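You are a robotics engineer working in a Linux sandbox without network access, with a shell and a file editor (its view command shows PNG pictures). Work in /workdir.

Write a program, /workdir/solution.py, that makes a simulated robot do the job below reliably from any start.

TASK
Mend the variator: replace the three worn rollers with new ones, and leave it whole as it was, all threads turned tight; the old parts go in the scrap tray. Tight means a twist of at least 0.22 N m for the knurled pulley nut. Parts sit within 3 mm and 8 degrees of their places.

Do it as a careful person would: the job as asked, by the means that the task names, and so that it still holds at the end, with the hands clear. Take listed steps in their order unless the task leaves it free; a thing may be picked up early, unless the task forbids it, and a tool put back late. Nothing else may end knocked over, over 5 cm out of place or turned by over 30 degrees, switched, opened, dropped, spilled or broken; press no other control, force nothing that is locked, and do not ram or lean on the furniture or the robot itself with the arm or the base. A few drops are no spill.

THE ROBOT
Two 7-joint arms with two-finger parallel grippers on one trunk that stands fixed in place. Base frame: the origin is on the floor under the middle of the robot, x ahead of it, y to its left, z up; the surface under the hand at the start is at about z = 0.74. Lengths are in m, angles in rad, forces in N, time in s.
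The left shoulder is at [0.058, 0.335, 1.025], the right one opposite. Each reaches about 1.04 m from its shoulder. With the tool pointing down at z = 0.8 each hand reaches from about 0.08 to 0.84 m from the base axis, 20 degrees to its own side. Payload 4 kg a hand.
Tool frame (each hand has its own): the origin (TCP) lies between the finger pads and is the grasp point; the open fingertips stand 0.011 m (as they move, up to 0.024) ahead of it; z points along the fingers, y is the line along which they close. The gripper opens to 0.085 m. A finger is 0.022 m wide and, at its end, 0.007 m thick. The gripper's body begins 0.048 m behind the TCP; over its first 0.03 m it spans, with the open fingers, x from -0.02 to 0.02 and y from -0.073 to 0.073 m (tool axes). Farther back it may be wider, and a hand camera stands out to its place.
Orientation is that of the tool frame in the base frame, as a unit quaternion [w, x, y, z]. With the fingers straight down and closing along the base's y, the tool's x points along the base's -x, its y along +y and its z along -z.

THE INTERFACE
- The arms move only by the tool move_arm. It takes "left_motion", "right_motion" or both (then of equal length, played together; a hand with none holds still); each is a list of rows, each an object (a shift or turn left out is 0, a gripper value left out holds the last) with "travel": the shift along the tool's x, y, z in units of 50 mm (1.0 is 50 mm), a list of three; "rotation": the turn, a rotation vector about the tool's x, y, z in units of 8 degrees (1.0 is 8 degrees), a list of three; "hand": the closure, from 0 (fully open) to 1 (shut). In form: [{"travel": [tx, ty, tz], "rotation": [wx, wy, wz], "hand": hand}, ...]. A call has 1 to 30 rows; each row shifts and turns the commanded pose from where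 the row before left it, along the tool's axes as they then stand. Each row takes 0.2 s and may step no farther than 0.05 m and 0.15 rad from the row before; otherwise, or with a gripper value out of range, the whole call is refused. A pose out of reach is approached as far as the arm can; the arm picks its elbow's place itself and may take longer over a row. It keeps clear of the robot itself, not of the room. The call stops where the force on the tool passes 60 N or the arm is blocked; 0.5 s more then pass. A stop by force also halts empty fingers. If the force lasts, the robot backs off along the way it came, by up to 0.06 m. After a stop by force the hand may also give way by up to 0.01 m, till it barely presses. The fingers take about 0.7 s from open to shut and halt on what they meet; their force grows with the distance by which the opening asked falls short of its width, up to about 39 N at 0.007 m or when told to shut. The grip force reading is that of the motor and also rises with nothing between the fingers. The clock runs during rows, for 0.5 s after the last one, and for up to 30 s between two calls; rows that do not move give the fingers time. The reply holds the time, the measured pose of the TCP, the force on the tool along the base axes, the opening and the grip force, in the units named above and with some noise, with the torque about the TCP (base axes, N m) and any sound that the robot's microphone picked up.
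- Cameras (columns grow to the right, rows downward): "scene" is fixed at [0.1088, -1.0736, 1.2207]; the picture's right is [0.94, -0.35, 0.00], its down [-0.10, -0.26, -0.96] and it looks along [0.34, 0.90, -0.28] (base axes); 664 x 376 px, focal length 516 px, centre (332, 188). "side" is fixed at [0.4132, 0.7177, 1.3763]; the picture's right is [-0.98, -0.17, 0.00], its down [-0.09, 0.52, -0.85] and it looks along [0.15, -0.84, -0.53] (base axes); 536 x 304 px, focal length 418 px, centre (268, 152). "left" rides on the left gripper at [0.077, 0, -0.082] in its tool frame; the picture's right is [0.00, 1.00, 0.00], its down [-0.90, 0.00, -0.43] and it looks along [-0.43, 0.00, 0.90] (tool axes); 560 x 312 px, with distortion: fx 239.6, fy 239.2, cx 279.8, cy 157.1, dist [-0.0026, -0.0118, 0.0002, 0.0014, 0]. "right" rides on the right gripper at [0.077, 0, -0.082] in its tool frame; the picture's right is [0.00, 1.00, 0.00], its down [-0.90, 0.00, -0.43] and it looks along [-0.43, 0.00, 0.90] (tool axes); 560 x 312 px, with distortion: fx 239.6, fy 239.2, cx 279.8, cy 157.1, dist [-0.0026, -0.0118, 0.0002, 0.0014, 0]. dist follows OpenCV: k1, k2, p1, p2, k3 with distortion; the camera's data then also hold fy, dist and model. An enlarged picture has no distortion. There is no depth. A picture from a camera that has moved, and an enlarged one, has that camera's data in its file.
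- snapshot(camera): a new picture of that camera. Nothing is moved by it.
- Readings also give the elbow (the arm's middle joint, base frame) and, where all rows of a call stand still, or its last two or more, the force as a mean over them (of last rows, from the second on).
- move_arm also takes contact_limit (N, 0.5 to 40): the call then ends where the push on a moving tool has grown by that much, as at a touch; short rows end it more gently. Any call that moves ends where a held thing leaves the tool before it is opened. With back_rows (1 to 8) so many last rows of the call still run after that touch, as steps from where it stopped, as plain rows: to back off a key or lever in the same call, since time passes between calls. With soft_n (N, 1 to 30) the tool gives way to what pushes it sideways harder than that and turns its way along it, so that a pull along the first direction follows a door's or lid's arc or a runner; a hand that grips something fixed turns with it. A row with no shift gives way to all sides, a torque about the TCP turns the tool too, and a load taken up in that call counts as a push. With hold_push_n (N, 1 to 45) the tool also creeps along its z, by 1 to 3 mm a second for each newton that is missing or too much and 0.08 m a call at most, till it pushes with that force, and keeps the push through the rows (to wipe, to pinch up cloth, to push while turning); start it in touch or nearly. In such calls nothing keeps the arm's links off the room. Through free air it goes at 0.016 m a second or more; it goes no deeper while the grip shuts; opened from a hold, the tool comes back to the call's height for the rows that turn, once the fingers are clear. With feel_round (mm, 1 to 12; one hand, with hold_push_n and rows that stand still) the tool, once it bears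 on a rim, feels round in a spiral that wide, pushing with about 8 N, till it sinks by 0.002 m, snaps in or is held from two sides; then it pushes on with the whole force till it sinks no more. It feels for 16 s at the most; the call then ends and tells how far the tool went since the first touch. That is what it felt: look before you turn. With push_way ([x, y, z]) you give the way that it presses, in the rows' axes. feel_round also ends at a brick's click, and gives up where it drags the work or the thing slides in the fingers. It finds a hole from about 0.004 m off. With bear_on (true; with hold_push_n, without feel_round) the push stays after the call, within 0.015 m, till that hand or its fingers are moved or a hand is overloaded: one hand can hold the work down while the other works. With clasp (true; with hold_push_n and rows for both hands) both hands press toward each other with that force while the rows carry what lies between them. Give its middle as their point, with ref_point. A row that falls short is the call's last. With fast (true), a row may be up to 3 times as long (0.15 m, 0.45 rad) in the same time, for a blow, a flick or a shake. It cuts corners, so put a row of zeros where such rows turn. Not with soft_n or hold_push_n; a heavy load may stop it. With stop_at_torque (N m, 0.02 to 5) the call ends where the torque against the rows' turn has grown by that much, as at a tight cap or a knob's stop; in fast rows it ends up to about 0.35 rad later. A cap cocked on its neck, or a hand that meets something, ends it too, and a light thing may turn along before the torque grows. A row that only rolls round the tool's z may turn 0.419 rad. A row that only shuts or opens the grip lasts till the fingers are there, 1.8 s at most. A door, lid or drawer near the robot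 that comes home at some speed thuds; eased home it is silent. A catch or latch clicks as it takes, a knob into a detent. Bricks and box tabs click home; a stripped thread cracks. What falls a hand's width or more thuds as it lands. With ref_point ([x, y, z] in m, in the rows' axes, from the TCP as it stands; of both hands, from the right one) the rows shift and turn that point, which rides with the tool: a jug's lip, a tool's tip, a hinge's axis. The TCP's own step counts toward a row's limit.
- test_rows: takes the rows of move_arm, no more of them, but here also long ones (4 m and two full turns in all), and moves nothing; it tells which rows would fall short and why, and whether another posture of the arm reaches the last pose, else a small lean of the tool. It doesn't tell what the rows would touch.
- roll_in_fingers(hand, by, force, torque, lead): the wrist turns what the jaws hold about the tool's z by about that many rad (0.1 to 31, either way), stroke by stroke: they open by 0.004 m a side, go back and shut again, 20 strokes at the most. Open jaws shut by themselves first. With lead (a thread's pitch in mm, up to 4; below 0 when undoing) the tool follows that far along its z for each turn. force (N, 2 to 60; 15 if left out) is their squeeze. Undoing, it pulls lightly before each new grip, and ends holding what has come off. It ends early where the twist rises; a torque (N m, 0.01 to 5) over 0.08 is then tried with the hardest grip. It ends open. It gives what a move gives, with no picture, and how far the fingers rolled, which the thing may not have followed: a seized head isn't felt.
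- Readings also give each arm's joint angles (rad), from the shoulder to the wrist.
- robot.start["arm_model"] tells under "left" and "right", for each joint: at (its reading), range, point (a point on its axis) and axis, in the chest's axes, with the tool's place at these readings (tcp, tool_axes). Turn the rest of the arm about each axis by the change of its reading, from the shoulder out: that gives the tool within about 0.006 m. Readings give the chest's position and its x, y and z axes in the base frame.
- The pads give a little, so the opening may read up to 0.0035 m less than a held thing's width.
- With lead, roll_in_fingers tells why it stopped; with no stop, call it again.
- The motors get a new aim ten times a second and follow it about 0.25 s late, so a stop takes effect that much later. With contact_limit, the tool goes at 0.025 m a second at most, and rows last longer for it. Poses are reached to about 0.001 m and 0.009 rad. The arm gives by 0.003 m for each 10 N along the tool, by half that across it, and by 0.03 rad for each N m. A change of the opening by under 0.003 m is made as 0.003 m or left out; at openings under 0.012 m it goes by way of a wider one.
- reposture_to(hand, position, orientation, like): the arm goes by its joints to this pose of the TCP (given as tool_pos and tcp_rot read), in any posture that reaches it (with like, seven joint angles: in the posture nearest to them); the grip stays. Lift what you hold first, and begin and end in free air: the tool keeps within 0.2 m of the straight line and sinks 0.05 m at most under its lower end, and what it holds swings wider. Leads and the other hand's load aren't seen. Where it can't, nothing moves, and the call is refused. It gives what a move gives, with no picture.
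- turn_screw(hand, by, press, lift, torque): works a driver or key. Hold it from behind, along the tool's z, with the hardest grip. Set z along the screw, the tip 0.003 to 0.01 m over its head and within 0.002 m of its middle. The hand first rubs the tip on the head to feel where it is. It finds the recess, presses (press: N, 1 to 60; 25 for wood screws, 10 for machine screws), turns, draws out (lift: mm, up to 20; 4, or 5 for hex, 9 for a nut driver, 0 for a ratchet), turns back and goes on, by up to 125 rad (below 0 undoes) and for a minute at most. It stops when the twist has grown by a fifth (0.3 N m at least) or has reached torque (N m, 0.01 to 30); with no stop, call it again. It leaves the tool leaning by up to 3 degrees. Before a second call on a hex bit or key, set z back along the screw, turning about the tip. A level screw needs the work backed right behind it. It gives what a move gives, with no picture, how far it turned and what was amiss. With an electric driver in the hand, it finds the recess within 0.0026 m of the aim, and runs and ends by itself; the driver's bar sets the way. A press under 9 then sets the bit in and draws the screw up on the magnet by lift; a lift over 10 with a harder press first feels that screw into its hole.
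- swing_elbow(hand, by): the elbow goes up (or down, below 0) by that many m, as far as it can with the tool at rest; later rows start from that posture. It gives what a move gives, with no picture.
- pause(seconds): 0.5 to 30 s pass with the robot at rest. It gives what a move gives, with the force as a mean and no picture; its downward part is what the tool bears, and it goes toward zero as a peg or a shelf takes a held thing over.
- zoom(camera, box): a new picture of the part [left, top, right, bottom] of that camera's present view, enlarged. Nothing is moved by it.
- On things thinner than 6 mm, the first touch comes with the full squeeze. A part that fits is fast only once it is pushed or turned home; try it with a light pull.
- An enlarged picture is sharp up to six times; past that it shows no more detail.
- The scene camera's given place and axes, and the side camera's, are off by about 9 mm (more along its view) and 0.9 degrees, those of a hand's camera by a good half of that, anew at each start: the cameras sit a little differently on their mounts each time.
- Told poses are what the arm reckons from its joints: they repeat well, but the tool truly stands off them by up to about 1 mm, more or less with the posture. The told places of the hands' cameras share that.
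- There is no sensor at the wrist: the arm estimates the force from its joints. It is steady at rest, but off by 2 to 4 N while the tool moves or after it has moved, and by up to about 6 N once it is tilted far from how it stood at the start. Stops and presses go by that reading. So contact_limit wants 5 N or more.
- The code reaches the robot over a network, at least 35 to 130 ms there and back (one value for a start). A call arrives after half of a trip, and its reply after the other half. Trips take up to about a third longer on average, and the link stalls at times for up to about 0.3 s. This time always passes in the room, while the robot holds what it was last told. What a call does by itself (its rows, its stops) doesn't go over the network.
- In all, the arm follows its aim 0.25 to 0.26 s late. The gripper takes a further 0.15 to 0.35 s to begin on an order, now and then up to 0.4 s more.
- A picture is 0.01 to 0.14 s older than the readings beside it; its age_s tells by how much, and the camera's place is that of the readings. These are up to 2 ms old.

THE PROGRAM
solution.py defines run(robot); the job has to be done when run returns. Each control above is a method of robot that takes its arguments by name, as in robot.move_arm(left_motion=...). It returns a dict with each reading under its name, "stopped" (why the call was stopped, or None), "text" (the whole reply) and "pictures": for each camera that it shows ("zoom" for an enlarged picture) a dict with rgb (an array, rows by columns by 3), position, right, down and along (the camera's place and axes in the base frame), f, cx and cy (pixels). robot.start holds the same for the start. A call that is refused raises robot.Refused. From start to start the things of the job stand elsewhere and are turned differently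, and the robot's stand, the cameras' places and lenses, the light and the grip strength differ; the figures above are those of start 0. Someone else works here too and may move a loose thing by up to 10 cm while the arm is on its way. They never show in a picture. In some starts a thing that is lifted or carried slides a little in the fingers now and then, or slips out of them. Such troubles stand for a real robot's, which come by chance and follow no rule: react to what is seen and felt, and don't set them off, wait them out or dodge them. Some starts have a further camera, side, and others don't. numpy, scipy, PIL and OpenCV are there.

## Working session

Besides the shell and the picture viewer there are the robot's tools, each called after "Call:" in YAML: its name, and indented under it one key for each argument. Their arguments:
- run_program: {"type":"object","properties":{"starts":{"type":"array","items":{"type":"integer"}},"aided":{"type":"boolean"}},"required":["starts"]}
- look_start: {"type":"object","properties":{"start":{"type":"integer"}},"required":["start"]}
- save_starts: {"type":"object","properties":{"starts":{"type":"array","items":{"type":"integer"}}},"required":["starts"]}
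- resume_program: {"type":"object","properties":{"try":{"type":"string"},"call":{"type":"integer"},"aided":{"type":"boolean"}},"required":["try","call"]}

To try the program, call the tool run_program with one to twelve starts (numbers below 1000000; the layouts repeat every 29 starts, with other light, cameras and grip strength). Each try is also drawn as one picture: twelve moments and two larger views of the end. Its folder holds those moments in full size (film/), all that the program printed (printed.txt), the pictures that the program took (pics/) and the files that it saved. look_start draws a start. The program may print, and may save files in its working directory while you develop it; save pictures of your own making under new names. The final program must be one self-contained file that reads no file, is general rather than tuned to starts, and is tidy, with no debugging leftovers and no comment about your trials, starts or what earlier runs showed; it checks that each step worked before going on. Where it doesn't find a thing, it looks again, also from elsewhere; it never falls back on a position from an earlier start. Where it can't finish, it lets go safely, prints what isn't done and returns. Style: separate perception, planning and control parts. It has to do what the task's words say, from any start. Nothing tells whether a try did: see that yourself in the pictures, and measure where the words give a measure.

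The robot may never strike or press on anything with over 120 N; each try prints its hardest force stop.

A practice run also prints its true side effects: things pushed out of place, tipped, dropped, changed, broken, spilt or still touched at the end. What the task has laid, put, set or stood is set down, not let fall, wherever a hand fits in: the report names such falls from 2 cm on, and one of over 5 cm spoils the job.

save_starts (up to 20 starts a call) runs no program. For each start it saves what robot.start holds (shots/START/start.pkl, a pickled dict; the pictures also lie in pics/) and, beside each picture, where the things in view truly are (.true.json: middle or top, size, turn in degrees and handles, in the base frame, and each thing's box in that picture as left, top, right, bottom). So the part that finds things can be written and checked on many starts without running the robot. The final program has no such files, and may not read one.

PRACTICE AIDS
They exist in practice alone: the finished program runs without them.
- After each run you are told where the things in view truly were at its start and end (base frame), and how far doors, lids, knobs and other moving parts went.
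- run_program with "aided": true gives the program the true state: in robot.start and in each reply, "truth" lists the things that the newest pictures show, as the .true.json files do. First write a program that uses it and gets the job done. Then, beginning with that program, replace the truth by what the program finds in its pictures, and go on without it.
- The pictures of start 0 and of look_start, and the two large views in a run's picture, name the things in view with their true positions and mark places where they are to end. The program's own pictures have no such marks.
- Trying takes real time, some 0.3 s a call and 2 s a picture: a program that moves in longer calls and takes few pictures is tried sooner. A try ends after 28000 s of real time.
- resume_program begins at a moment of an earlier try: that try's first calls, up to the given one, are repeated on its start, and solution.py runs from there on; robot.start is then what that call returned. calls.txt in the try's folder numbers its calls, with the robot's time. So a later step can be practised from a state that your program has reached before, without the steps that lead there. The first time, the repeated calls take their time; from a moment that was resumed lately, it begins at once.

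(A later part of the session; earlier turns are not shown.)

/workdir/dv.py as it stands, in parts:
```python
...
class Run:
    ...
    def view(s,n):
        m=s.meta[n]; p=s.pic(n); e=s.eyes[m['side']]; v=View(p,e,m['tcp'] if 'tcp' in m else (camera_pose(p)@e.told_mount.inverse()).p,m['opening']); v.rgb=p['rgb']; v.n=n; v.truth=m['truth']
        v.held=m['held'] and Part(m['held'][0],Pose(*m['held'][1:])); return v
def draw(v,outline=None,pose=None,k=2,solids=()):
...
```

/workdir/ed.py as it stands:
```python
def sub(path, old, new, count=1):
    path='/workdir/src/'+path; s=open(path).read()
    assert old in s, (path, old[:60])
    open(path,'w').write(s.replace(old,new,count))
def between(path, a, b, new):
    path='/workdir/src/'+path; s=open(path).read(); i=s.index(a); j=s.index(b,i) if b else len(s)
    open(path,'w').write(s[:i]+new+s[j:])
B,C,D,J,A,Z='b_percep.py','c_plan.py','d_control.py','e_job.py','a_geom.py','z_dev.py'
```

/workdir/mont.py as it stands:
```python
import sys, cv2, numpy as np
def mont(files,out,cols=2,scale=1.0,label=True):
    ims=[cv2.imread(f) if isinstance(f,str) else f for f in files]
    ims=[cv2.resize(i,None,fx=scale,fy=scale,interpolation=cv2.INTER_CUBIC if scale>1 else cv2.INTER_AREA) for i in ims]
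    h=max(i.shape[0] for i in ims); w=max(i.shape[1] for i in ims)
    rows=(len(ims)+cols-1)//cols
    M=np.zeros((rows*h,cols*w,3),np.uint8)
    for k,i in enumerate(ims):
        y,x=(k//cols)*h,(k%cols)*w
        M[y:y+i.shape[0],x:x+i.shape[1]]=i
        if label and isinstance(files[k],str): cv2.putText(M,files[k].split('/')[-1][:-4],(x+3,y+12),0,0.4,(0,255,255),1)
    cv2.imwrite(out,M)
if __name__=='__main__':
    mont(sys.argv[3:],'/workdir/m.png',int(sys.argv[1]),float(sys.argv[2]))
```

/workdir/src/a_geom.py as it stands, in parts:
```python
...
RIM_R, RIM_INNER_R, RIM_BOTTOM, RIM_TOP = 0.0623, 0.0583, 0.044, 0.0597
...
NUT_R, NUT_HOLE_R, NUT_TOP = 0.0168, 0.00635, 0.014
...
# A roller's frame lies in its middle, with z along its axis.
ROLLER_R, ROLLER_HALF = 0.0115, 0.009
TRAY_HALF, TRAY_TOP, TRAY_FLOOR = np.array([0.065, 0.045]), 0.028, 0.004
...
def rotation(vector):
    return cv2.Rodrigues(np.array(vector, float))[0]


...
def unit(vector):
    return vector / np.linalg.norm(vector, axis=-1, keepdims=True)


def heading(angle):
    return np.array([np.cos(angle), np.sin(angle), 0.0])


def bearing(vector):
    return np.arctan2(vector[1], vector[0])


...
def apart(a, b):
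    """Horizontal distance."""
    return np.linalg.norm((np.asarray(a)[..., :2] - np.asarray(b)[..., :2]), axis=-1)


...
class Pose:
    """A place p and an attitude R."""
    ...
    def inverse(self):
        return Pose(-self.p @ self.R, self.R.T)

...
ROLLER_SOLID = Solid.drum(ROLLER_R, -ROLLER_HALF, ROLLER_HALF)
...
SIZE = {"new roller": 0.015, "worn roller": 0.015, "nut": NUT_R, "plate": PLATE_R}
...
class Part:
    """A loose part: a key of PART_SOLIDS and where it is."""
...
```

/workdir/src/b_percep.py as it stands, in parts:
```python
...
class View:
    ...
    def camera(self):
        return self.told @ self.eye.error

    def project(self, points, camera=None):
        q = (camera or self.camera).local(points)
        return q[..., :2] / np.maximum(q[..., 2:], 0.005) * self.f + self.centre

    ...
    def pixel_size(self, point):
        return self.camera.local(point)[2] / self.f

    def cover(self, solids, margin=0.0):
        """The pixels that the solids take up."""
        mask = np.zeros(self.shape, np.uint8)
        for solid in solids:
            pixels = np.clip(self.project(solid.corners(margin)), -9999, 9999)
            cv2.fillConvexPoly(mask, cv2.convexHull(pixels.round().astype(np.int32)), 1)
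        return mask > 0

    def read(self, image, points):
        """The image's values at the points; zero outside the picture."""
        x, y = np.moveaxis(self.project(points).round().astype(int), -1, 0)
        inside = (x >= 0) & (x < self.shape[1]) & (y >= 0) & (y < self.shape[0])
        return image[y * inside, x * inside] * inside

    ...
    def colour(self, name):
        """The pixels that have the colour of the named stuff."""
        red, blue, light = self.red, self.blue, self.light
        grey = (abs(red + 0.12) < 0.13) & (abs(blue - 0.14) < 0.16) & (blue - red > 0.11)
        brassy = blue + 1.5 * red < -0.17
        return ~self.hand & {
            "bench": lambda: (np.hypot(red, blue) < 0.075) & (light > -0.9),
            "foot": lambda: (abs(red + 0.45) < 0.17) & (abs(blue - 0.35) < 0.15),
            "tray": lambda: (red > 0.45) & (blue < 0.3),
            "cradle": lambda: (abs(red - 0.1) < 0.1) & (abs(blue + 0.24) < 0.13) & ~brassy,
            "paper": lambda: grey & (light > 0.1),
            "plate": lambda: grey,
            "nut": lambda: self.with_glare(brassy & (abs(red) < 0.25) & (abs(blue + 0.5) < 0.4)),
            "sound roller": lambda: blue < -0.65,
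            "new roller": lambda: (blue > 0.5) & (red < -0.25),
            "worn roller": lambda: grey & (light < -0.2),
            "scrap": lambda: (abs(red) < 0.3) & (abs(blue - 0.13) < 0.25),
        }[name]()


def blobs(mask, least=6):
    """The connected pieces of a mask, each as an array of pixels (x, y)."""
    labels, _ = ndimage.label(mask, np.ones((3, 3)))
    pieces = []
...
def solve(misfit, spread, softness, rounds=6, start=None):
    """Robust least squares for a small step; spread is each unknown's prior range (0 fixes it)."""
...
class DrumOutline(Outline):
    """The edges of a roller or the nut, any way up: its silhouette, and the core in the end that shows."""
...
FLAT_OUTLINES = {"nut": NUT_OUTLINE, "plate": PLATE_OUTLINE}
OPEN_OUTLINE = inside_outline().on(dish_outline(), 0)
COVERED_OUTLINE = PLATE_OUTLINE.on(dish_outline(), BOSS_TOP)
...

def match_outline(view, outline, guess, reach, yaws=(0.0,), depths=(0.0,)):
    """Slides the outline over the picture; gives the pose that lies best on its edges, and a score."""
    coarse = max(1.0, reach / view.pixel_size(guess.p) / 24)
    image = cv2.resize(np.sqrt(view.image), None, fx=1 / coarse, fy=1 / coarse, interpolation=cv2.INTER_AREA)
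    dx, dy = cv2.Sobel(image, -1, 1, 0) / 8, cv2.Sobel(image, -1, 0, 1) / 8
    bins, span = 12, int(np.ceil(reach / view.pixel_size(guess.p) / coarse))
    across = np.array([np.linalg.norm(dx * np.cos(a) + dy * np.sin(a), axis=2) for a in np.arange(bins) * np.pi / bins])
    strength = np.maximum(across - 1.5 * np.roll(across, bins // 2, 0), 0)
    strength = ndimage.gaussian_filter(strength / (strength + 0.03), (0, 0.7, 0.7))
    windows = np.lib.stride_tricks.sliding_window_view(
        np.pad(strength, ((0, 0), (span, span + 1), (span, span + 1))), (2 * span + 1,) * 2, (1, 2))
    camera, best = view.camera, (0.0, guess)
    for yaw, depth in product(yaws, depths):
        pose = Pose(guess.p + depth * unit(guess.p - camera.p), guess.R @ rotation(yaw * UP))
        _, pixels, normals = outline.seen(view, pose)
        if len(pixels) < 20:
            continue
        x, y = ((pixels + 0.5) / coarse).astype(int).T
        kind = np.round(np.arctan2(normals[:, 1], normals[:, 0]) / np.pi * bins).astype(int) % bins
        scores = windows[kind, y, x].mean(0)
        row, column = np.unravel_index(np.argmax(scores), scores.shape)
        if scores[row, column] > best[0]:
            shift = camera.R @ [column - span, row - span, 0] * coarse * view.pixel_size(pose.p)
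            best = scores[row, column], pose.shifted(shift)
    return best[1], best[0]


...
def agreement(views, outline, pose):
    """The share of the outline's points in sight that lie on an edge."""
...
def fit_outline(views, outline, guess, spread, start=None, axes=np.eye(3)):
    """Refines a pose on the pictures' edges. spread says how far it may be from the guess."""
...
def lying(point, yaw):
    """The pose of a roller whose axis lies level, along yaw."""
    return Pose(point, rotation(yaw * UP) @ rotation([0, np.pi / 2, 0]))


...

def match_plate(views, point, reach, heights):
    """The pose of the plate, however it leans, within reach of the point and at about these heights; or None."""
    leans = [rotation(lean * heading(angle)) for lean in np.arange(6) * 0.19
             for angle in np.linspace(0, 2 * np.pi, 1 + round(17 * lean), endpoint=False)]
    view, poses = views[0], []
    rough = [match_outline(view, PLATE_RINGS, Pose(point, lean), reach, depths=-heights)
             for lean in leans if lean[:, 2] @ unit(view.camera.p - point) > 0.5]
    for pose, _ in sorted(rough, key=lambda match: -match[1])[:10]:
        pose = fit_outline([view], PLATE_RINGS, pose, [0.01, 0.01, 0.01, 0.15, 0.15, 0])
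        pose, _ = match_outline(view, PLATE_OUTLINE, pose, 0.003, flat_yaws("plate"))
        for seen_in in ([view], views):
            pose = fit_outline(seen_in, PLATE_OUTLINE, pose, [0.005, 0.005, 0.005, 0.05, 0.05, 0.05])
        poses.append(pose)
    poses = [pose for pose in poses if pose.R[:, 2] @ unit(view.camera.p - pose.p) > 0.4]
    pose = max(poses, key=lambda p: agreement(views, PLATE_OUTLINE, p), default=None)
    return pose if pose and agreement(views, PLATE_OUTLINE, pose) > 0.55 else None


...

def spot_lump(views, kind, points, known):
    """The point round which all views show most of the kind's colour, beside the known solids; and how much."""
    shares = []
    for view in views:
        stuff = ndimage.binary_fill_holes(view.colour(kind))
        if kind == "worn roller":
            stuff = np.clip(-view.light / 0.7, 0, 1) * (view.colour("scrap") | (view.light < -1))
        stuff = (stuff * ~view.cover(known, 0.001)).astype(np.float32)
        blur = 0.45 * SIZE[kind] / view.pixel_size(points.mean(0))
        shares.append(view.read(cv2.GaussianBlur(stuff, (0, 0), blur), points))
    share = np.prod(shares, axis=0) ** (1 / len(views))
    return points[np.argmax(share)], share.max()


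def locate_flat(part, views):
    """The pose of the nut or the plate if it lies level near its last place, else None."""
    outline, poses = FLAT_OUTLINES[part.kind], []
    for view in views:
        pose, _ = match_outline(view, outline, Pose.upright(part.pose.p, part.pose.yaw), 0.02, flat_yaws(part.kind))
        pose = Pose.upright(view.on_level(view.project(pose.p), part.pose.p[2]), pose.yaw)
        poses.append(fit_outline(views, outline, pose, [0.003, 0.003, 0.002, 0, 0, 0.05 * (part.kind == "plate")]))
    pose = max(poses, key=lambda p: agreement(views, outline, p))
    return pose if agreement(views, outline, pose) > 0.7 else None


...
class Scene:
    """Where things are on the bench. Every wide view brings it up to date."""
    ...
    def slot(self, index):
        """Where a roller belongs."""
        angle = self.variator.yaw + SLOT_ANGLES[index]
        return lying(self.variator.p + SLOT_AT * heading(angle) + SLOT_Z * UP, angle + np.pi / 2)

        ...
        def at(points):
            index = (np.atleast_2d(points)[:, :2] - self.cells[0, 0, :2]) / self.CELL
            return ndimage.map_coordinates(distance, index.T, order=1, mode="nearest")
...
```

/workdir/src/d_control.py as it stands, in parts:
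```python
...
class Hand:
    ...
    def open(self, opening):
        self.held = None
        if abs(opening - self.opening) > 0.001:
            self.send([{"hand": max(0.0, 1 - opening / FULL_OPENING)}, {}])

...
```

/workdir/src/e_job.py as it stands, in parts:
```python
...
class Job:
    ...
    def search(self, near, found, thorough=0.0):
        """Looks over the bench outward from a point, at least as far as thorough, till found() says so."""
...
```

```bash
cd /workdir && sed -i 's/view\.hand\b/view.hidden/g; s/self\.hand\b/self.hidden/g' src/b_percep.py && sed -i 's/view\.hand\b/view.hidden/g' src/d_control.py && grep -c "hidden" src/*.py && cat > e_.py <<'EOF'
from ed import *
sub(B, 'OPEN_OUTLINE = inside', '''DRUM_OUTLINES = {kind: DrumOutline(kind, core)
                 for kind, core in (("nut", NUT_HOLE_R), ("new roller", CORE_R), ("worn roller", CORE_R))}
OPEN_OUTLINE = inside''')
sub(A, 'ROLLER_R, ROLLER_HALF = 0.0115, 0.009', 'ROLLER_R, ROLLER_HALF, CORE_R = 0.0115, 0.009, 0.0075')
EOF
python3 e_.py
cat > cases.py <<'EOF'
# collects (run, views, kind, guess, truth) from the logs
import re, glob, pickle, numpy as np
NAME={"new roller": "blue roller", "worn roller": "worn roller", "nut": "knurled pulley nut", "plate": "ramp plate"}
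def cases(pattern, what='locate'):
    out=[]
    for f in sorted(glob.glob('/workdir/runs/'+pattern+'/log.txt')):
        d=f.split('/')[-2]
        for l in open(f):
            m=re.search(r' '+what+r' (new roller|worn roller|nut|plate):P\(([^|]*)\|y([-\d.]+)( zaxis\[[^]]*\])?\) \[?V(\d+)(?:, V(\d+))?',l)
            if m:
                z=np.array(m[4][7:-1].split(),float) if m[4] else np.array([0,0,1.])
                out.append((d,[int(x) for x in (m[5],m[6]) if x],m[1],np.array(m[2].split(','),float),float(m[3]),z,l))
    return out
def truth(view,kind,p):
    c=view.truth.get(NAME[kind],[])
    return min(c,key=lambda t:np.linalg.norm(np.array(t['centre'])-p)) if c else None
EOF
python3 -c "
from cases import *
from collections import Counter
for p in ('016*','017*','022*'): print(p,Counter(c[2] for c in cases(p)), Counter(c[2] for c in cases(p,'locate_again')))
"; grep -h spot_lump runs/022*/log.txt | sed -E 's/\[Solid.*\] ->/->/' | cut -c1-170 | head -0; grep spot_lump runs/022*/log.txt | sed -E 's/\[Solid.*\)\] ->/->/; s/runs.//; s/.log.txt//; s/  +/ /g' | cut -c1-150 | awk '{k=$1; c[k]++; if (c[k]<=3) print}'
```

```text
src/a_geom.py:0
src/b_percep.py:7
src/c_plan.py:0
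src/d_control.py:1
src/e_job.py:0
src/z_dev.py:0
016* Counter({'new roller': 17, 'nut': 12, 'plate': 6}) Counter({'new roller': 17, 'plate': 6, 'nut': 4})
017* Counter({'new roller': 42, 'plate': 15, 'nut': 10}) Counter({'new roller': 42, 'plate': 14, 'nut': 10})
022* Counter({'new roller': 59, 'worn roller': 13, 'plate': 12, 'nut': 6}) Counter({'new roller': 51, 'plate': 10, 'worn roller': 8, 'nut': 6})
022_start0: 381.4 #114 spot_lump [V112, V114] worn roller mask -> [[0.7201 0.0714 0.8255], 0.5076] TRUE err_mm [60.1 49.4 24.5] yaw -90.0 tilt 0 (0.0s
022_start0: 621.1 #264 spot_lump [V262, V264] new roller mask -> [[0.6856 0.0204 0.8015], 0.8884] TRUE err_mm [ 0.6 -0.6 -2.5] yaw 131.0 tilt 138 (0.0
022_start0: 659.7 #288 spot_lump [V286, V288] worn roller mask [] -> [[0.6885 0.1149 0.8255], 0.5010] TRUE err_mm [-89.5 64.9 76.5] yaw 66.0 tilt 90 (
022_start0:1107.2 #555 spot_lump [V553, V555] worn roller mask [] -> [[0.7201 0.0714 0.8255], 0.5744] TRUE err_mm [-57.9 21.4 76.5] yaw 66.0 tilt 90 (
022_start0:1138.1 #577 spot_lump [V575, V577] worn roller mask [] -> [[0.6885 0.1149 0.8255], 0.3674] TRUE err_mm [-89.5 64.9 76.5] yaw 66.0 tilt 90 (
022_start0:1164.7 #597 spot_lump [V595, V597] worn roller mask [] -> [[0.6855 0.1164 0.8215], 0.4126] TRUE err_mm [-92.5 66.4 72.5] yaw 66.0 tilt 90 (
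022_start1: 408.1 #129 spot_lump [V127, V129] worn roller mask -> [[0.6717 0.1075 0.8255], 0.2881] TRUE err_mm [61.7 35.5 24.5] yaw -90.0 tilt 0 (0.0s
022_start1: 494.6 #184 spot_lump [V182, V184] worn roller mask [] -> [[0.6718 0.112 0.8255], 0.3085] TRUE err_mm [ 21.8 164. 76.5] yaw -13.0 tilt 90 (
022_start1: 527.1 #205 spot_lump [V203, V205] worn roller mask [] -> [[0.6718 0.112 0.8255], 0.3184] TRUE err_mm [ 21.8 164. 76.5] yaw -13.0 tilt 90 (
022_start1:1010.6 #511 spot_lump [V509, V511] worn roller mask [] -> [[0.6717 0.1075 0.8255], 0.2961] TRUE err_mm [ 21.7 159.5 76.5] yaw -13.0 tilt 90
022_start1:1036.0 #531 spot_lump [V529, V531] worn roller mask [] -> [[0.6718 0.1105 0.8255], 0.3148] TRUE err_mm [ 21.8 162.5 76.5] yaw -13.0 tilt 90
022_start10: 477.0 #164 spot_lump [V162, V164] new roller mask [] -> [[0.6932 0.0803 0.8022], 0.8540] TRUE err_mm [ 1.2 0.3 -1.8] yaw -139.0 tilt 130 
022_start10: 519.1 #189 spot_lump [V187, V189] new roller mask [] -> [[0.6932 0.0773 0.8042], 0.8554] TRUE err_mm [ 0.2 -0.7 0.2] yaw -157.0 tilt 129 
022_start10: 609.3 #243 spot_lump [V241, V243] new roller mask [] -> [[0.6842 0.0998 0.8022], 0.8380] TRUE err_mm [ 0.2 1.8 -1.8] yaw -8.0 tilt 64 (0.
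022_start17: 630.8 #260 spot_lump [V258, V260] new roller mask -> [[0.6814 0.1165 0.8029], 0.8817] TRUE err_mm [ 0.4 -2.5 -1.1] yaw 24.0 tilt 104 (0.0
022_start17: 679.3 #290 spot_lump [V288, V290] new roller mask -> [[0.6829 0.118 0.8029], 0.8419] TRUE err_mm [-1.1 -1. -1.1] yaw -105.0 tilt 112 (0.0
022_start17: 983.7 #474 spot_lump [V472, V474] nut mask [] -> [[0.6574 0.211 0.8229], 0.9116] TRUE err_mm [-0.6 2. -2.1] yaw 91.0 tilt 6 (0.0s)
022_start17:1023.4 #500 spot_lump [V498, V500] nut mask [] -> [[0.6574 0.211 0.8229], 0.9126] TRUE err_mm [-0.6 2. -2.1] yaw 91.0 tilt 6 (0.0s)
022_start17:1063.1 #526 spot_lump [V524, V526] nut mask [] -> [[0.6574 0.2095 0.8269], 0.9121] TRUE err_mm [-0.6 0.5 1.9] yaw 91.0 tilt 6 (0.0s)
022_start17:1124.5 #572 spot_lump [V570, V572] nut mask [] -> [[0.6574 0.2095 0.8269], 0.9114] TRUE err_mm [-0.6 0.5 1.9] yaw 91.0 tilt 6 (0.0s)
022_start23: 437.8 #132 spot_lump [V130, V132] worn roller mask -> [[ 0.6002 -0.0595 0.8251], 0.7242] TRUE err_mm [-26.8 -38.5 24.1] yaw 150.0 tilt 0 
022_start23: 499.4 #169 spot_lump [V167, V169] worn roller mask -> [[ 0.6002 -0.0595 0.8251], 0.7168] TRUE err_mm [-26.8 -38.5 24.1] yaw 150.0 tilt 0 
022_start23: 561.1 #205 spot_lump [V203, V205] worn roller mask -> [[ 0.6017 -0.0625 0.8251], 0.7192] TRUE err_mm [-25.3 -41.5 24.1] yaw 150.0 tilt 0 
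022_start27: 312.9 #77 spot_lump [V75, V77] nut mask [] -> [[0.6582 0.1929 0.8258], 0.9309] TRUE err_mm [0.2 0.9 1.8] yaw 66.0 tilt 0 (0.0s)
022_start27: 446.8 #166 spot_lump [V164, V166] worn roller mask -> [[0.6776 0.2185 0.8198], 0.5130] TRUE err_mm [50.6 39.5 18.8] yaw 150.0 tilt 0 (0.0
022_start27: 492.2 #195 spot_lump [V193, V195] worn roller mask -> [[0.6776 0.2185 0.8198], 0.5006] TRUE err_mm [50.6 39.5 18.8] yaw 150.0 tilt 0 (0.0
```

```bash
cd /workdir && cat > e_.py <<'EOF'
from ed import *
sub(B, 'def spot_lump(views, kind, points, known):', '''def crossing(views, points):
    """Where the cameras' sight lines through their points come nearest together, and by how much they miss."""
    across = [np.eye(3) - np.outer(*[unit(point - view.camera.p)] * 2) for view, point in zip(views, points)]
    middle = np.linalg.solve(sum(across) + 1e-3 * np.eye(3),
                             sum(a @ point for a, point in zip(across, points)) + 1e-3 * np.mean(points, 0))
    return middle, max(np.linalg.norm(a @ (point - middle)) for a, point in zip(across, points))


def match_drum(views, kind, point, reach, bench_z):
    """The pose of a roller or the nut, any way up, with its middle within reach of the point; and its agreement."""
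    outline, rough = DRUM_OUTLINES[kind], []
    (radius, _, half), centre = outline.solid.half, outline.solid.pose
    for lean in leans(np.pi / 2, 0.39):
        matches = [match_outline(view, outline, Pose(point, lean) @ centre.inverse(), reach) for view in views]
        middle, miss = crossing(views, [pose(centre.p) for pose, _ in matches])
        rough.append((sum(score for _, score in matches) - 100 * miss, Pose(middle, lean) @ centre.inverse()))
    pose = max((fit_outline(views, outline, pose, [0.004, 0.004, 0.004, 0.2, 0.2, 0.2])
                for _, pose in sorted(rough, key=lambda match: -match[0])[:6]),
               key=lambda pose: agreement(views, outline, pose))
    middle, share = pose(centre.p), agreement(views, outline, pose)
    flat = (Pose([*middle[:2], bench_z + half]) if pose.tilt < 0.8
            else lying([*middle[:2], bench_z + radius], bearing(pose.R[:, 2])))
    flat = fit_outline(views, outline, flat @ centre.inverse(), [0.003, 0.003, 0.0005, 0, 0, 0.1 * flat.tilt])
    if agreement(views, outline, flat) > share - 0.1:
        pose = flat
    return pose, share


def spot_lump(views, kind, points, known):''')
sub(B, '''def match_plate(views, point, reach, heights):''', '''def leans(most, step):
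    """Turns that lean z to all sides, up to the most."""
    return [rotation(lean * heading(angle)) for lean in np.arange(0, most + 0.01, step)
            for angle in np.linspace(0, 2 * np.pi, 1 + round(2 * np.pi * np.sin(lean) / step), endpoint=False)]


def match_plate(views, point, reach, heights):''')
EOF
python3 e_.py
cat > v_.py <<'EOF'
from dv import *
from cases import *
import time
R={}
def run(d):
    if d not in R: R.clear(); R[d]=Run(d)
    return R[d]
cs=[c for c in cases('022*') if c[2]=='worn roller']
cs=[c for i,c in enumerate(cs) if i==0 or (cs[i-1][0]!=c[0] or i%3==0)]
cs=[c[:4] for c in cs]+[('022_start23',[130,132],'worn roller',np.array([.686,.003,.806])),('022_start10',[162,164],'new roller',np.array([.693,.08,.802])),('022_start17',[258,260],'new roller',np.array([.681,.1165,.803])),('022_start17',[472,474],'nut',np.array([.657,.211,.823]))]
ims=[]
for d,ns,kind,p in cs:
    r=run(d); vs=[r.view(n) for n in ns]; t0=time.time()
    pose,share=match_drum(vs,kind,p,0.014,r.variator.p[2]); t=truth(vs[0],kind,p); part=Part(kind,pose)
    m=vs[0].cover(part.solids,-0.001); v=vs[0]
    print(d,ns,kind,'%.2f'%share,np.round((part.middle-t['centre'])*1000,1),'tilt %.0f'%np.degrees(pose.tilt),'%.1fs'%(time.time()-t0),[np.round(np.percentile(x[m],[15,50,85]),2).tolist() for x in (v.red,v.blue,v.light)])
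    for v in vs:
        im=draw(v,DRUM_OUTLINES[kind],pose,k=2); x,y=(v.project(part.middle)*2).astype(int); s=int(0.024/v.pixel_size(part.middle)*2)
        im=cv2.copyMakeBorder(im,s,s,s,s,0)[y:y+2*s,x:x+2*s]; ims.append(cv2.resize(im,(200,200),interpolation=cv2.INTER_AREA))
mont(ims,'m.png',6)
EOF
python3 v_.py
```

```text
022_start1 [216, 218] worn roller 0.81 [-0.4  0.  -0.6] tilt 0 1.4s [[-0.14, -0.05, 0.01], [-0.25, 0.01, 0.17], [-0.87, -0.47, 0.33]]
022_start19 [198, 200] worn roller 0.88 [-0.2  0.5 -0.9] tilt 90 1.1s [[-0.15, -0.13, -0.05], [0.09, 0.14, 0.16], [-0.83, -0.55, -0.44]]
022_start19 [222, 224] worn roller 0.94 [-0.3  0.6 -1. ] tilt 90 1.3s [[-0.15, -0.12, 0.01], [0.01, 0.14, 0.16], [-1.15, -0.65, -0.51]]
022_start19 [246, 248] worn roller 0.94 [-0.3  0.3 -1.3] tilt 90 1.3s [[-0.15, -0.12, 0.01], [0.01, 0.14, 0.16], [-1.1, -0.6, -0.48]]
022_start27 [135, 137] worn roller 0.78 [-0.7 -0.8 -1.5] tilt 90 1.3s [[-0.14, -0.1, 0.05], [0.03, 0.09, 0.15], [-1.27, -1.06, -0.63]]
022_start27 [144, 146] worn roller 0.83 [-0.5 -0.6 -0.7] tilt 90 1.1s [[-0.14, -0.1, 0.05], [0.01, 0.09, 0.15], [-1.37, -1.16, -0.72]]
022_start23 [130, 132] worn roller 0.77 [-0.8 -0.1 -1.2] tilt 36 4.4s [[-0.1, -0.05, 0.05], [-0.3, 0.08, 0.12], [-0.89, -0.71, -0.15]]
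022_start10 [162, 164] new roller 0.94 [ 0.3  0.6 -0.2] tilt 43 5.2s [[-0.77, -0.64, 0.21], [-0.32, 0.81, 0.84], [-0.46, -0.37, -0.18]]
022_start17 [258, 260] new roller 0.96 [-0.1 -1.6  1. ] tilt 52 5.7s [[-0.8, -0.72, -0.02], [-0.17, 0.82, 0.84], [-0.4, -0.17, -0.07]]
022_start17 [472, 474] nut 0.97 [-0.   0.2  0.9] tilt 6 5.4s [[-0.12, -0.05, -0.0], [-0.29, -0.23, -0.14], [-0.59, 0.48, 0.75]]
```

View /workdir/m.png

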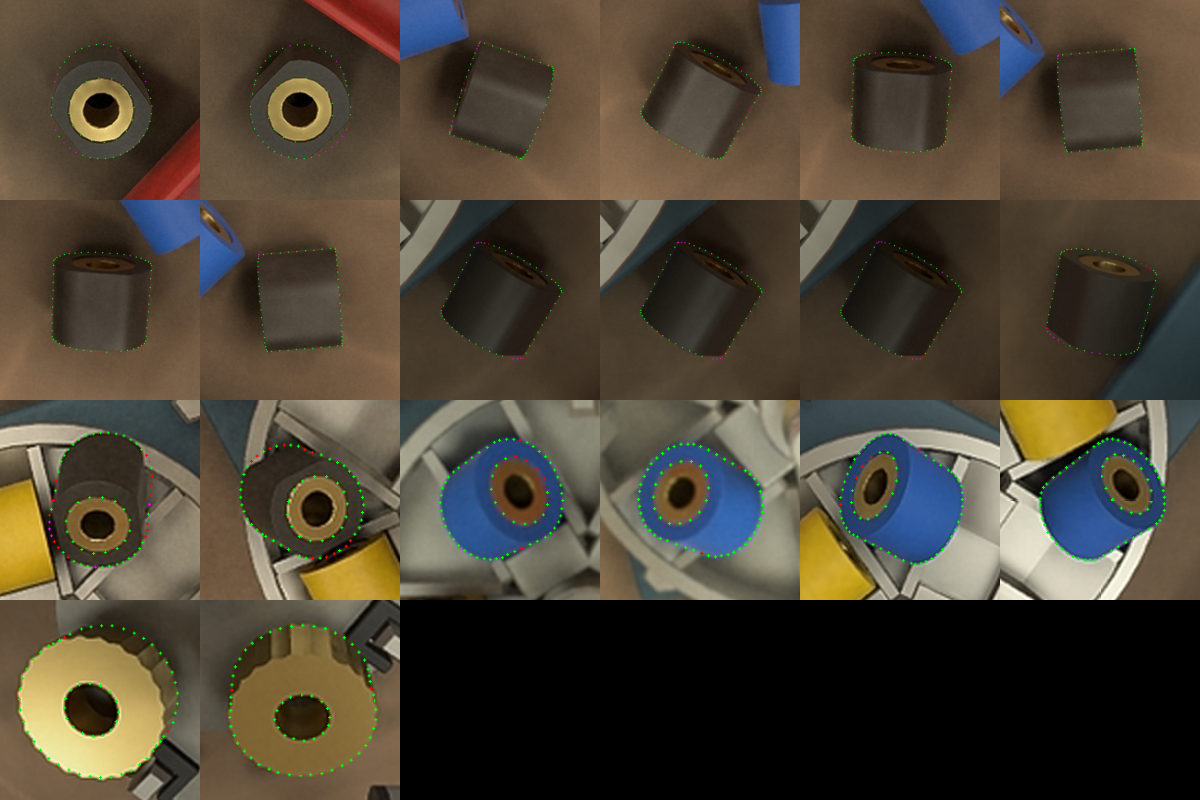

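```bash
cd /workdir && cat > e_.py <<'EOF'
from ed import *
sub(A, '0.0115, 0.009, 0.0075', '0.0115, 0.009, 0.0073')
between(B, 'def match_outline(', '    camera, best = view.camera, (0.0, guess)', '''@lru_cache(maxsize=4)
def edge_windows(view, coarse, span):
    """For each direction of an edge and each pixel of the coarsened picture: the edges' strength round that pixel."""
    image = cv2.resize(np.sqrt(view.image), None, fx=1 / coarse, fy=1 / coarse, interpolation=cv2.INTER_AREA)
    dx, dy = cv2.Sobel(image, -1, 1, 0) / 8, cv2.Sobel(image, -1, 0, 1) / 8
    across = np.array([np.linalg.norm(dx * np.cos(a) + dy * np.sin(a), axis=2) for a in np.arange(12) * np.pi / 12])
    strength = np.maximum(across - 1.5 * np.roll(across, 6, 0), 0)
    strength = ndimage.gaussian_filter(strength / (strength + 0.03), (0, 0.7, 0.7))
    return np.lib.stride_tricks.sliding_window_view(
        np.pad(strength, ((0, 0), (span, span + 1), (span, span + 1))), (2 * span + 1,) * 2, (1, 2))


def match_outline(view, outline, guess, reach, yaws=(0.0,), depths=(0.0,)):
    """Slides the outline over the picture; gives the pose that lies best on its edges, and a score."""
    coarse = round(max(1.0, reach / view.pixel_size(guess.p) / 24), 1)
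    span = int(np.ceil(reach / view.pixel_size(guess.p) / coarse))
    windows = edge_windows(view, coarse, span)
''')
sub(B, "np.pi * bins).astype(int) % bins", "np.pi * len(windows)).astype(int) % len(windows)")
between(B, 'def spot_lump(', 'def locate_flat(', '''def spot_drum(views, kind, points, bench_z):
    """The pose of a roller or the nut whose middle is near one of the points, or None."""
    shares = []
    for view in views:
        blur = 0.45 * SIZE[kind] / view.pixel_size(points.mean(0))
        shares.append(view.read(cv2.GaussianBlur(view.stuff(kind).astype(np.float32), (0, 0), blur), points))
    share = np.prod(shares, axis=0) ** (1 / len(views))
    for _ in range(4):
        point = points[np.argmax(share)]
        pose = match_drum(views, kind, point, 0.011, bench_z) if share.max() > 0.25 else None
        if pose is not None:
            return pose
        share[apart(points, point) < 0.012] = 0
    return None


''')
sub(B, '''    if agreement(views, outline, flat) > share - 0.1:
        pose = flat
    return pose, share
''', '''    pose = flat if agreement(views, outline, flat) > share - 0.1 else pose
    DEBUG.append((round(share, 2), round(drum_colour(views, Part(kind, pose)), 2), np.round(pose.p, 3)))
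    return pose if share > 0.68 and drum_colour(views, Part(kind, pose)) > 0.5 else None


DEBUG = []


def drum_colour(views, part):
    """The share of a roller's or the nut's place that has its colour."""
    places = [view.cover(part.solids, -0.001) & ~view.hidden for view in views]
    return sum(view.stuff(part.kind)[place].sum() for view, place in zip(views, places)) / (1 + np.sum(places))
''')
sub(B, 'its middle within reach of the point; and its agreement."""', 'its middle within reach of the point; or None."""')
sub(B, '''        }[name]()
''', '''        }[name]()

    def stuff(self, kind):
        """The pixels that may show a roller of the kind or the nut, with its core."""
        return ndimage.binary_fill_holes(ndimage.binary_closing(ndimage.binary_opening(self.colour(kind))))
''')
EOF
python3 e_.py
cat > v_.py <<'EOF'
from dv import *
import time
ims=[]
for d,ns,kind,seated in [('022_start23',[130,132],'worn roller',[2,4]),('022_start23',[167,169],'worn roller',[2,4]),('022_start0',[112,114],'worn roller',[2,4]),('022_start0',[286,288],'worn roller',[]),('022_start1',[182,184],'worn roller',[]),('022_start27',[164,166],'worn roller',[2,4]),('022_start27',[164,166],'worn roller',[2]),('022_start10',[162,164],'new roller',[]),('022_start27',[75,77],'nut',[])]:
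    r=Run(d); vs=[r.view(n) for n in ns]; t0=time.time(); s=Scene(); s.variator=r.variator
    side = np.arange(-RIM_R, RIM_R, 0.0015)
    points = np.array(list(product(side, side, np.arange(0.06, 0.115 if kind == "nut" else 0.088, 0.002))))
    for v in vs: v.hidden|=v.cover([ROLLER_SOLID.at(s.slot(i)) for i in seated],0.001)
    DEBUG.clear()
    pose=spot_drum(vs,kind,r.variator(points[apart(points,[0,0])<RIM_R]),r.variator.p[2])
    print(d,ns,pose and pose.p,'%.1fs'%(time.time()-t0),DEBUG)
    if kind=='worn roller':
        im=draw(vs[0],k=1); im[vs[0].stuff(kind)]//=2; im[...,2][vs[0].stuff(kind)]+=120; ims.append(im)
r=Run('022_start1')
for n in (111,113,115):
    v=r.view(n); im=draw(v,k=1); m=v.stuff('worn roller'); im[m]//=2; im[...,1][m]+=120; ims.append(im)
mont(ims[:1]+ims[3:6]+ims[7:9],'m.png',2)
EOF
python3 v_.py
```

```text
022_start23 [130, 132] [0.6832 0.0009 0.8027] 0.4s [(np.float64(0.76), np.float64(0.95), array([0.683, 0.001, 0.803]))]
022_start23 [167, 169] [0.6832 0.001  0.8019] 0.4s [(np.float64(0.77), np.float64(0.93), array([0.683, 0.001, 0.802]))]
022_start0 [112, 114] None 0.7s [(np.float64(0.45), np.float64(0.17), array([0.631, 0.112, 0.751])), (np.float64(0.5), np.float64(0.02), array([0.709, 0.061, 0.751]))]
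022_start0 [286, 288] None 1.3s [(np.float64(0.49), np.float64(0.1), array([0.693, 0.047, 0.81 ])), (np.float64(0.69), np.float64(0.07), array([0.692, 0.077, 0.803])), (np.float64(0.57), np.float64(0.22), array([0.702, 0.038, 0.8  ])), (np.float64(0.45), np.float64(0.01), array([0.633, 0.102, 0.751]))]
022_start1 [182, 184] None 0.1s []
022_start27 [164, 166] None 1.4s [(np.float64(0.45), np.float64(0.3), array([0.643, 0.201, 0.81 ])), (np.float64(0.6), np.float64(0.31), array([0.707, 0.16 , 0.802])), (np.float64(0.51), np.float64(0.05), array([0.694, 0.144, 0.815])), (np.float64(0.48), np.float64(0.11), array([0.656, 0.201, 0.752]))]
022_start27 [164, 166] [0.6596 0.1214 0.7995] 0.4s [(np.float64(0.76), np.float64(0.88), array([0.66 , 0.121, 0.8  ]))]
022_start10 [162, 164] [0.6923 0.0806 0.8038] 0.4s [(np.float64(0.95), np.float64(1.0), array([0.692, 0.081, 0.804]))]
022_start27 [75, 77] [0.6578 0.1927 0.817 ] 0.6s [(np.float64(0.85), np.float64(0.99), array([0.658, 0.193, 0.817]))]
```

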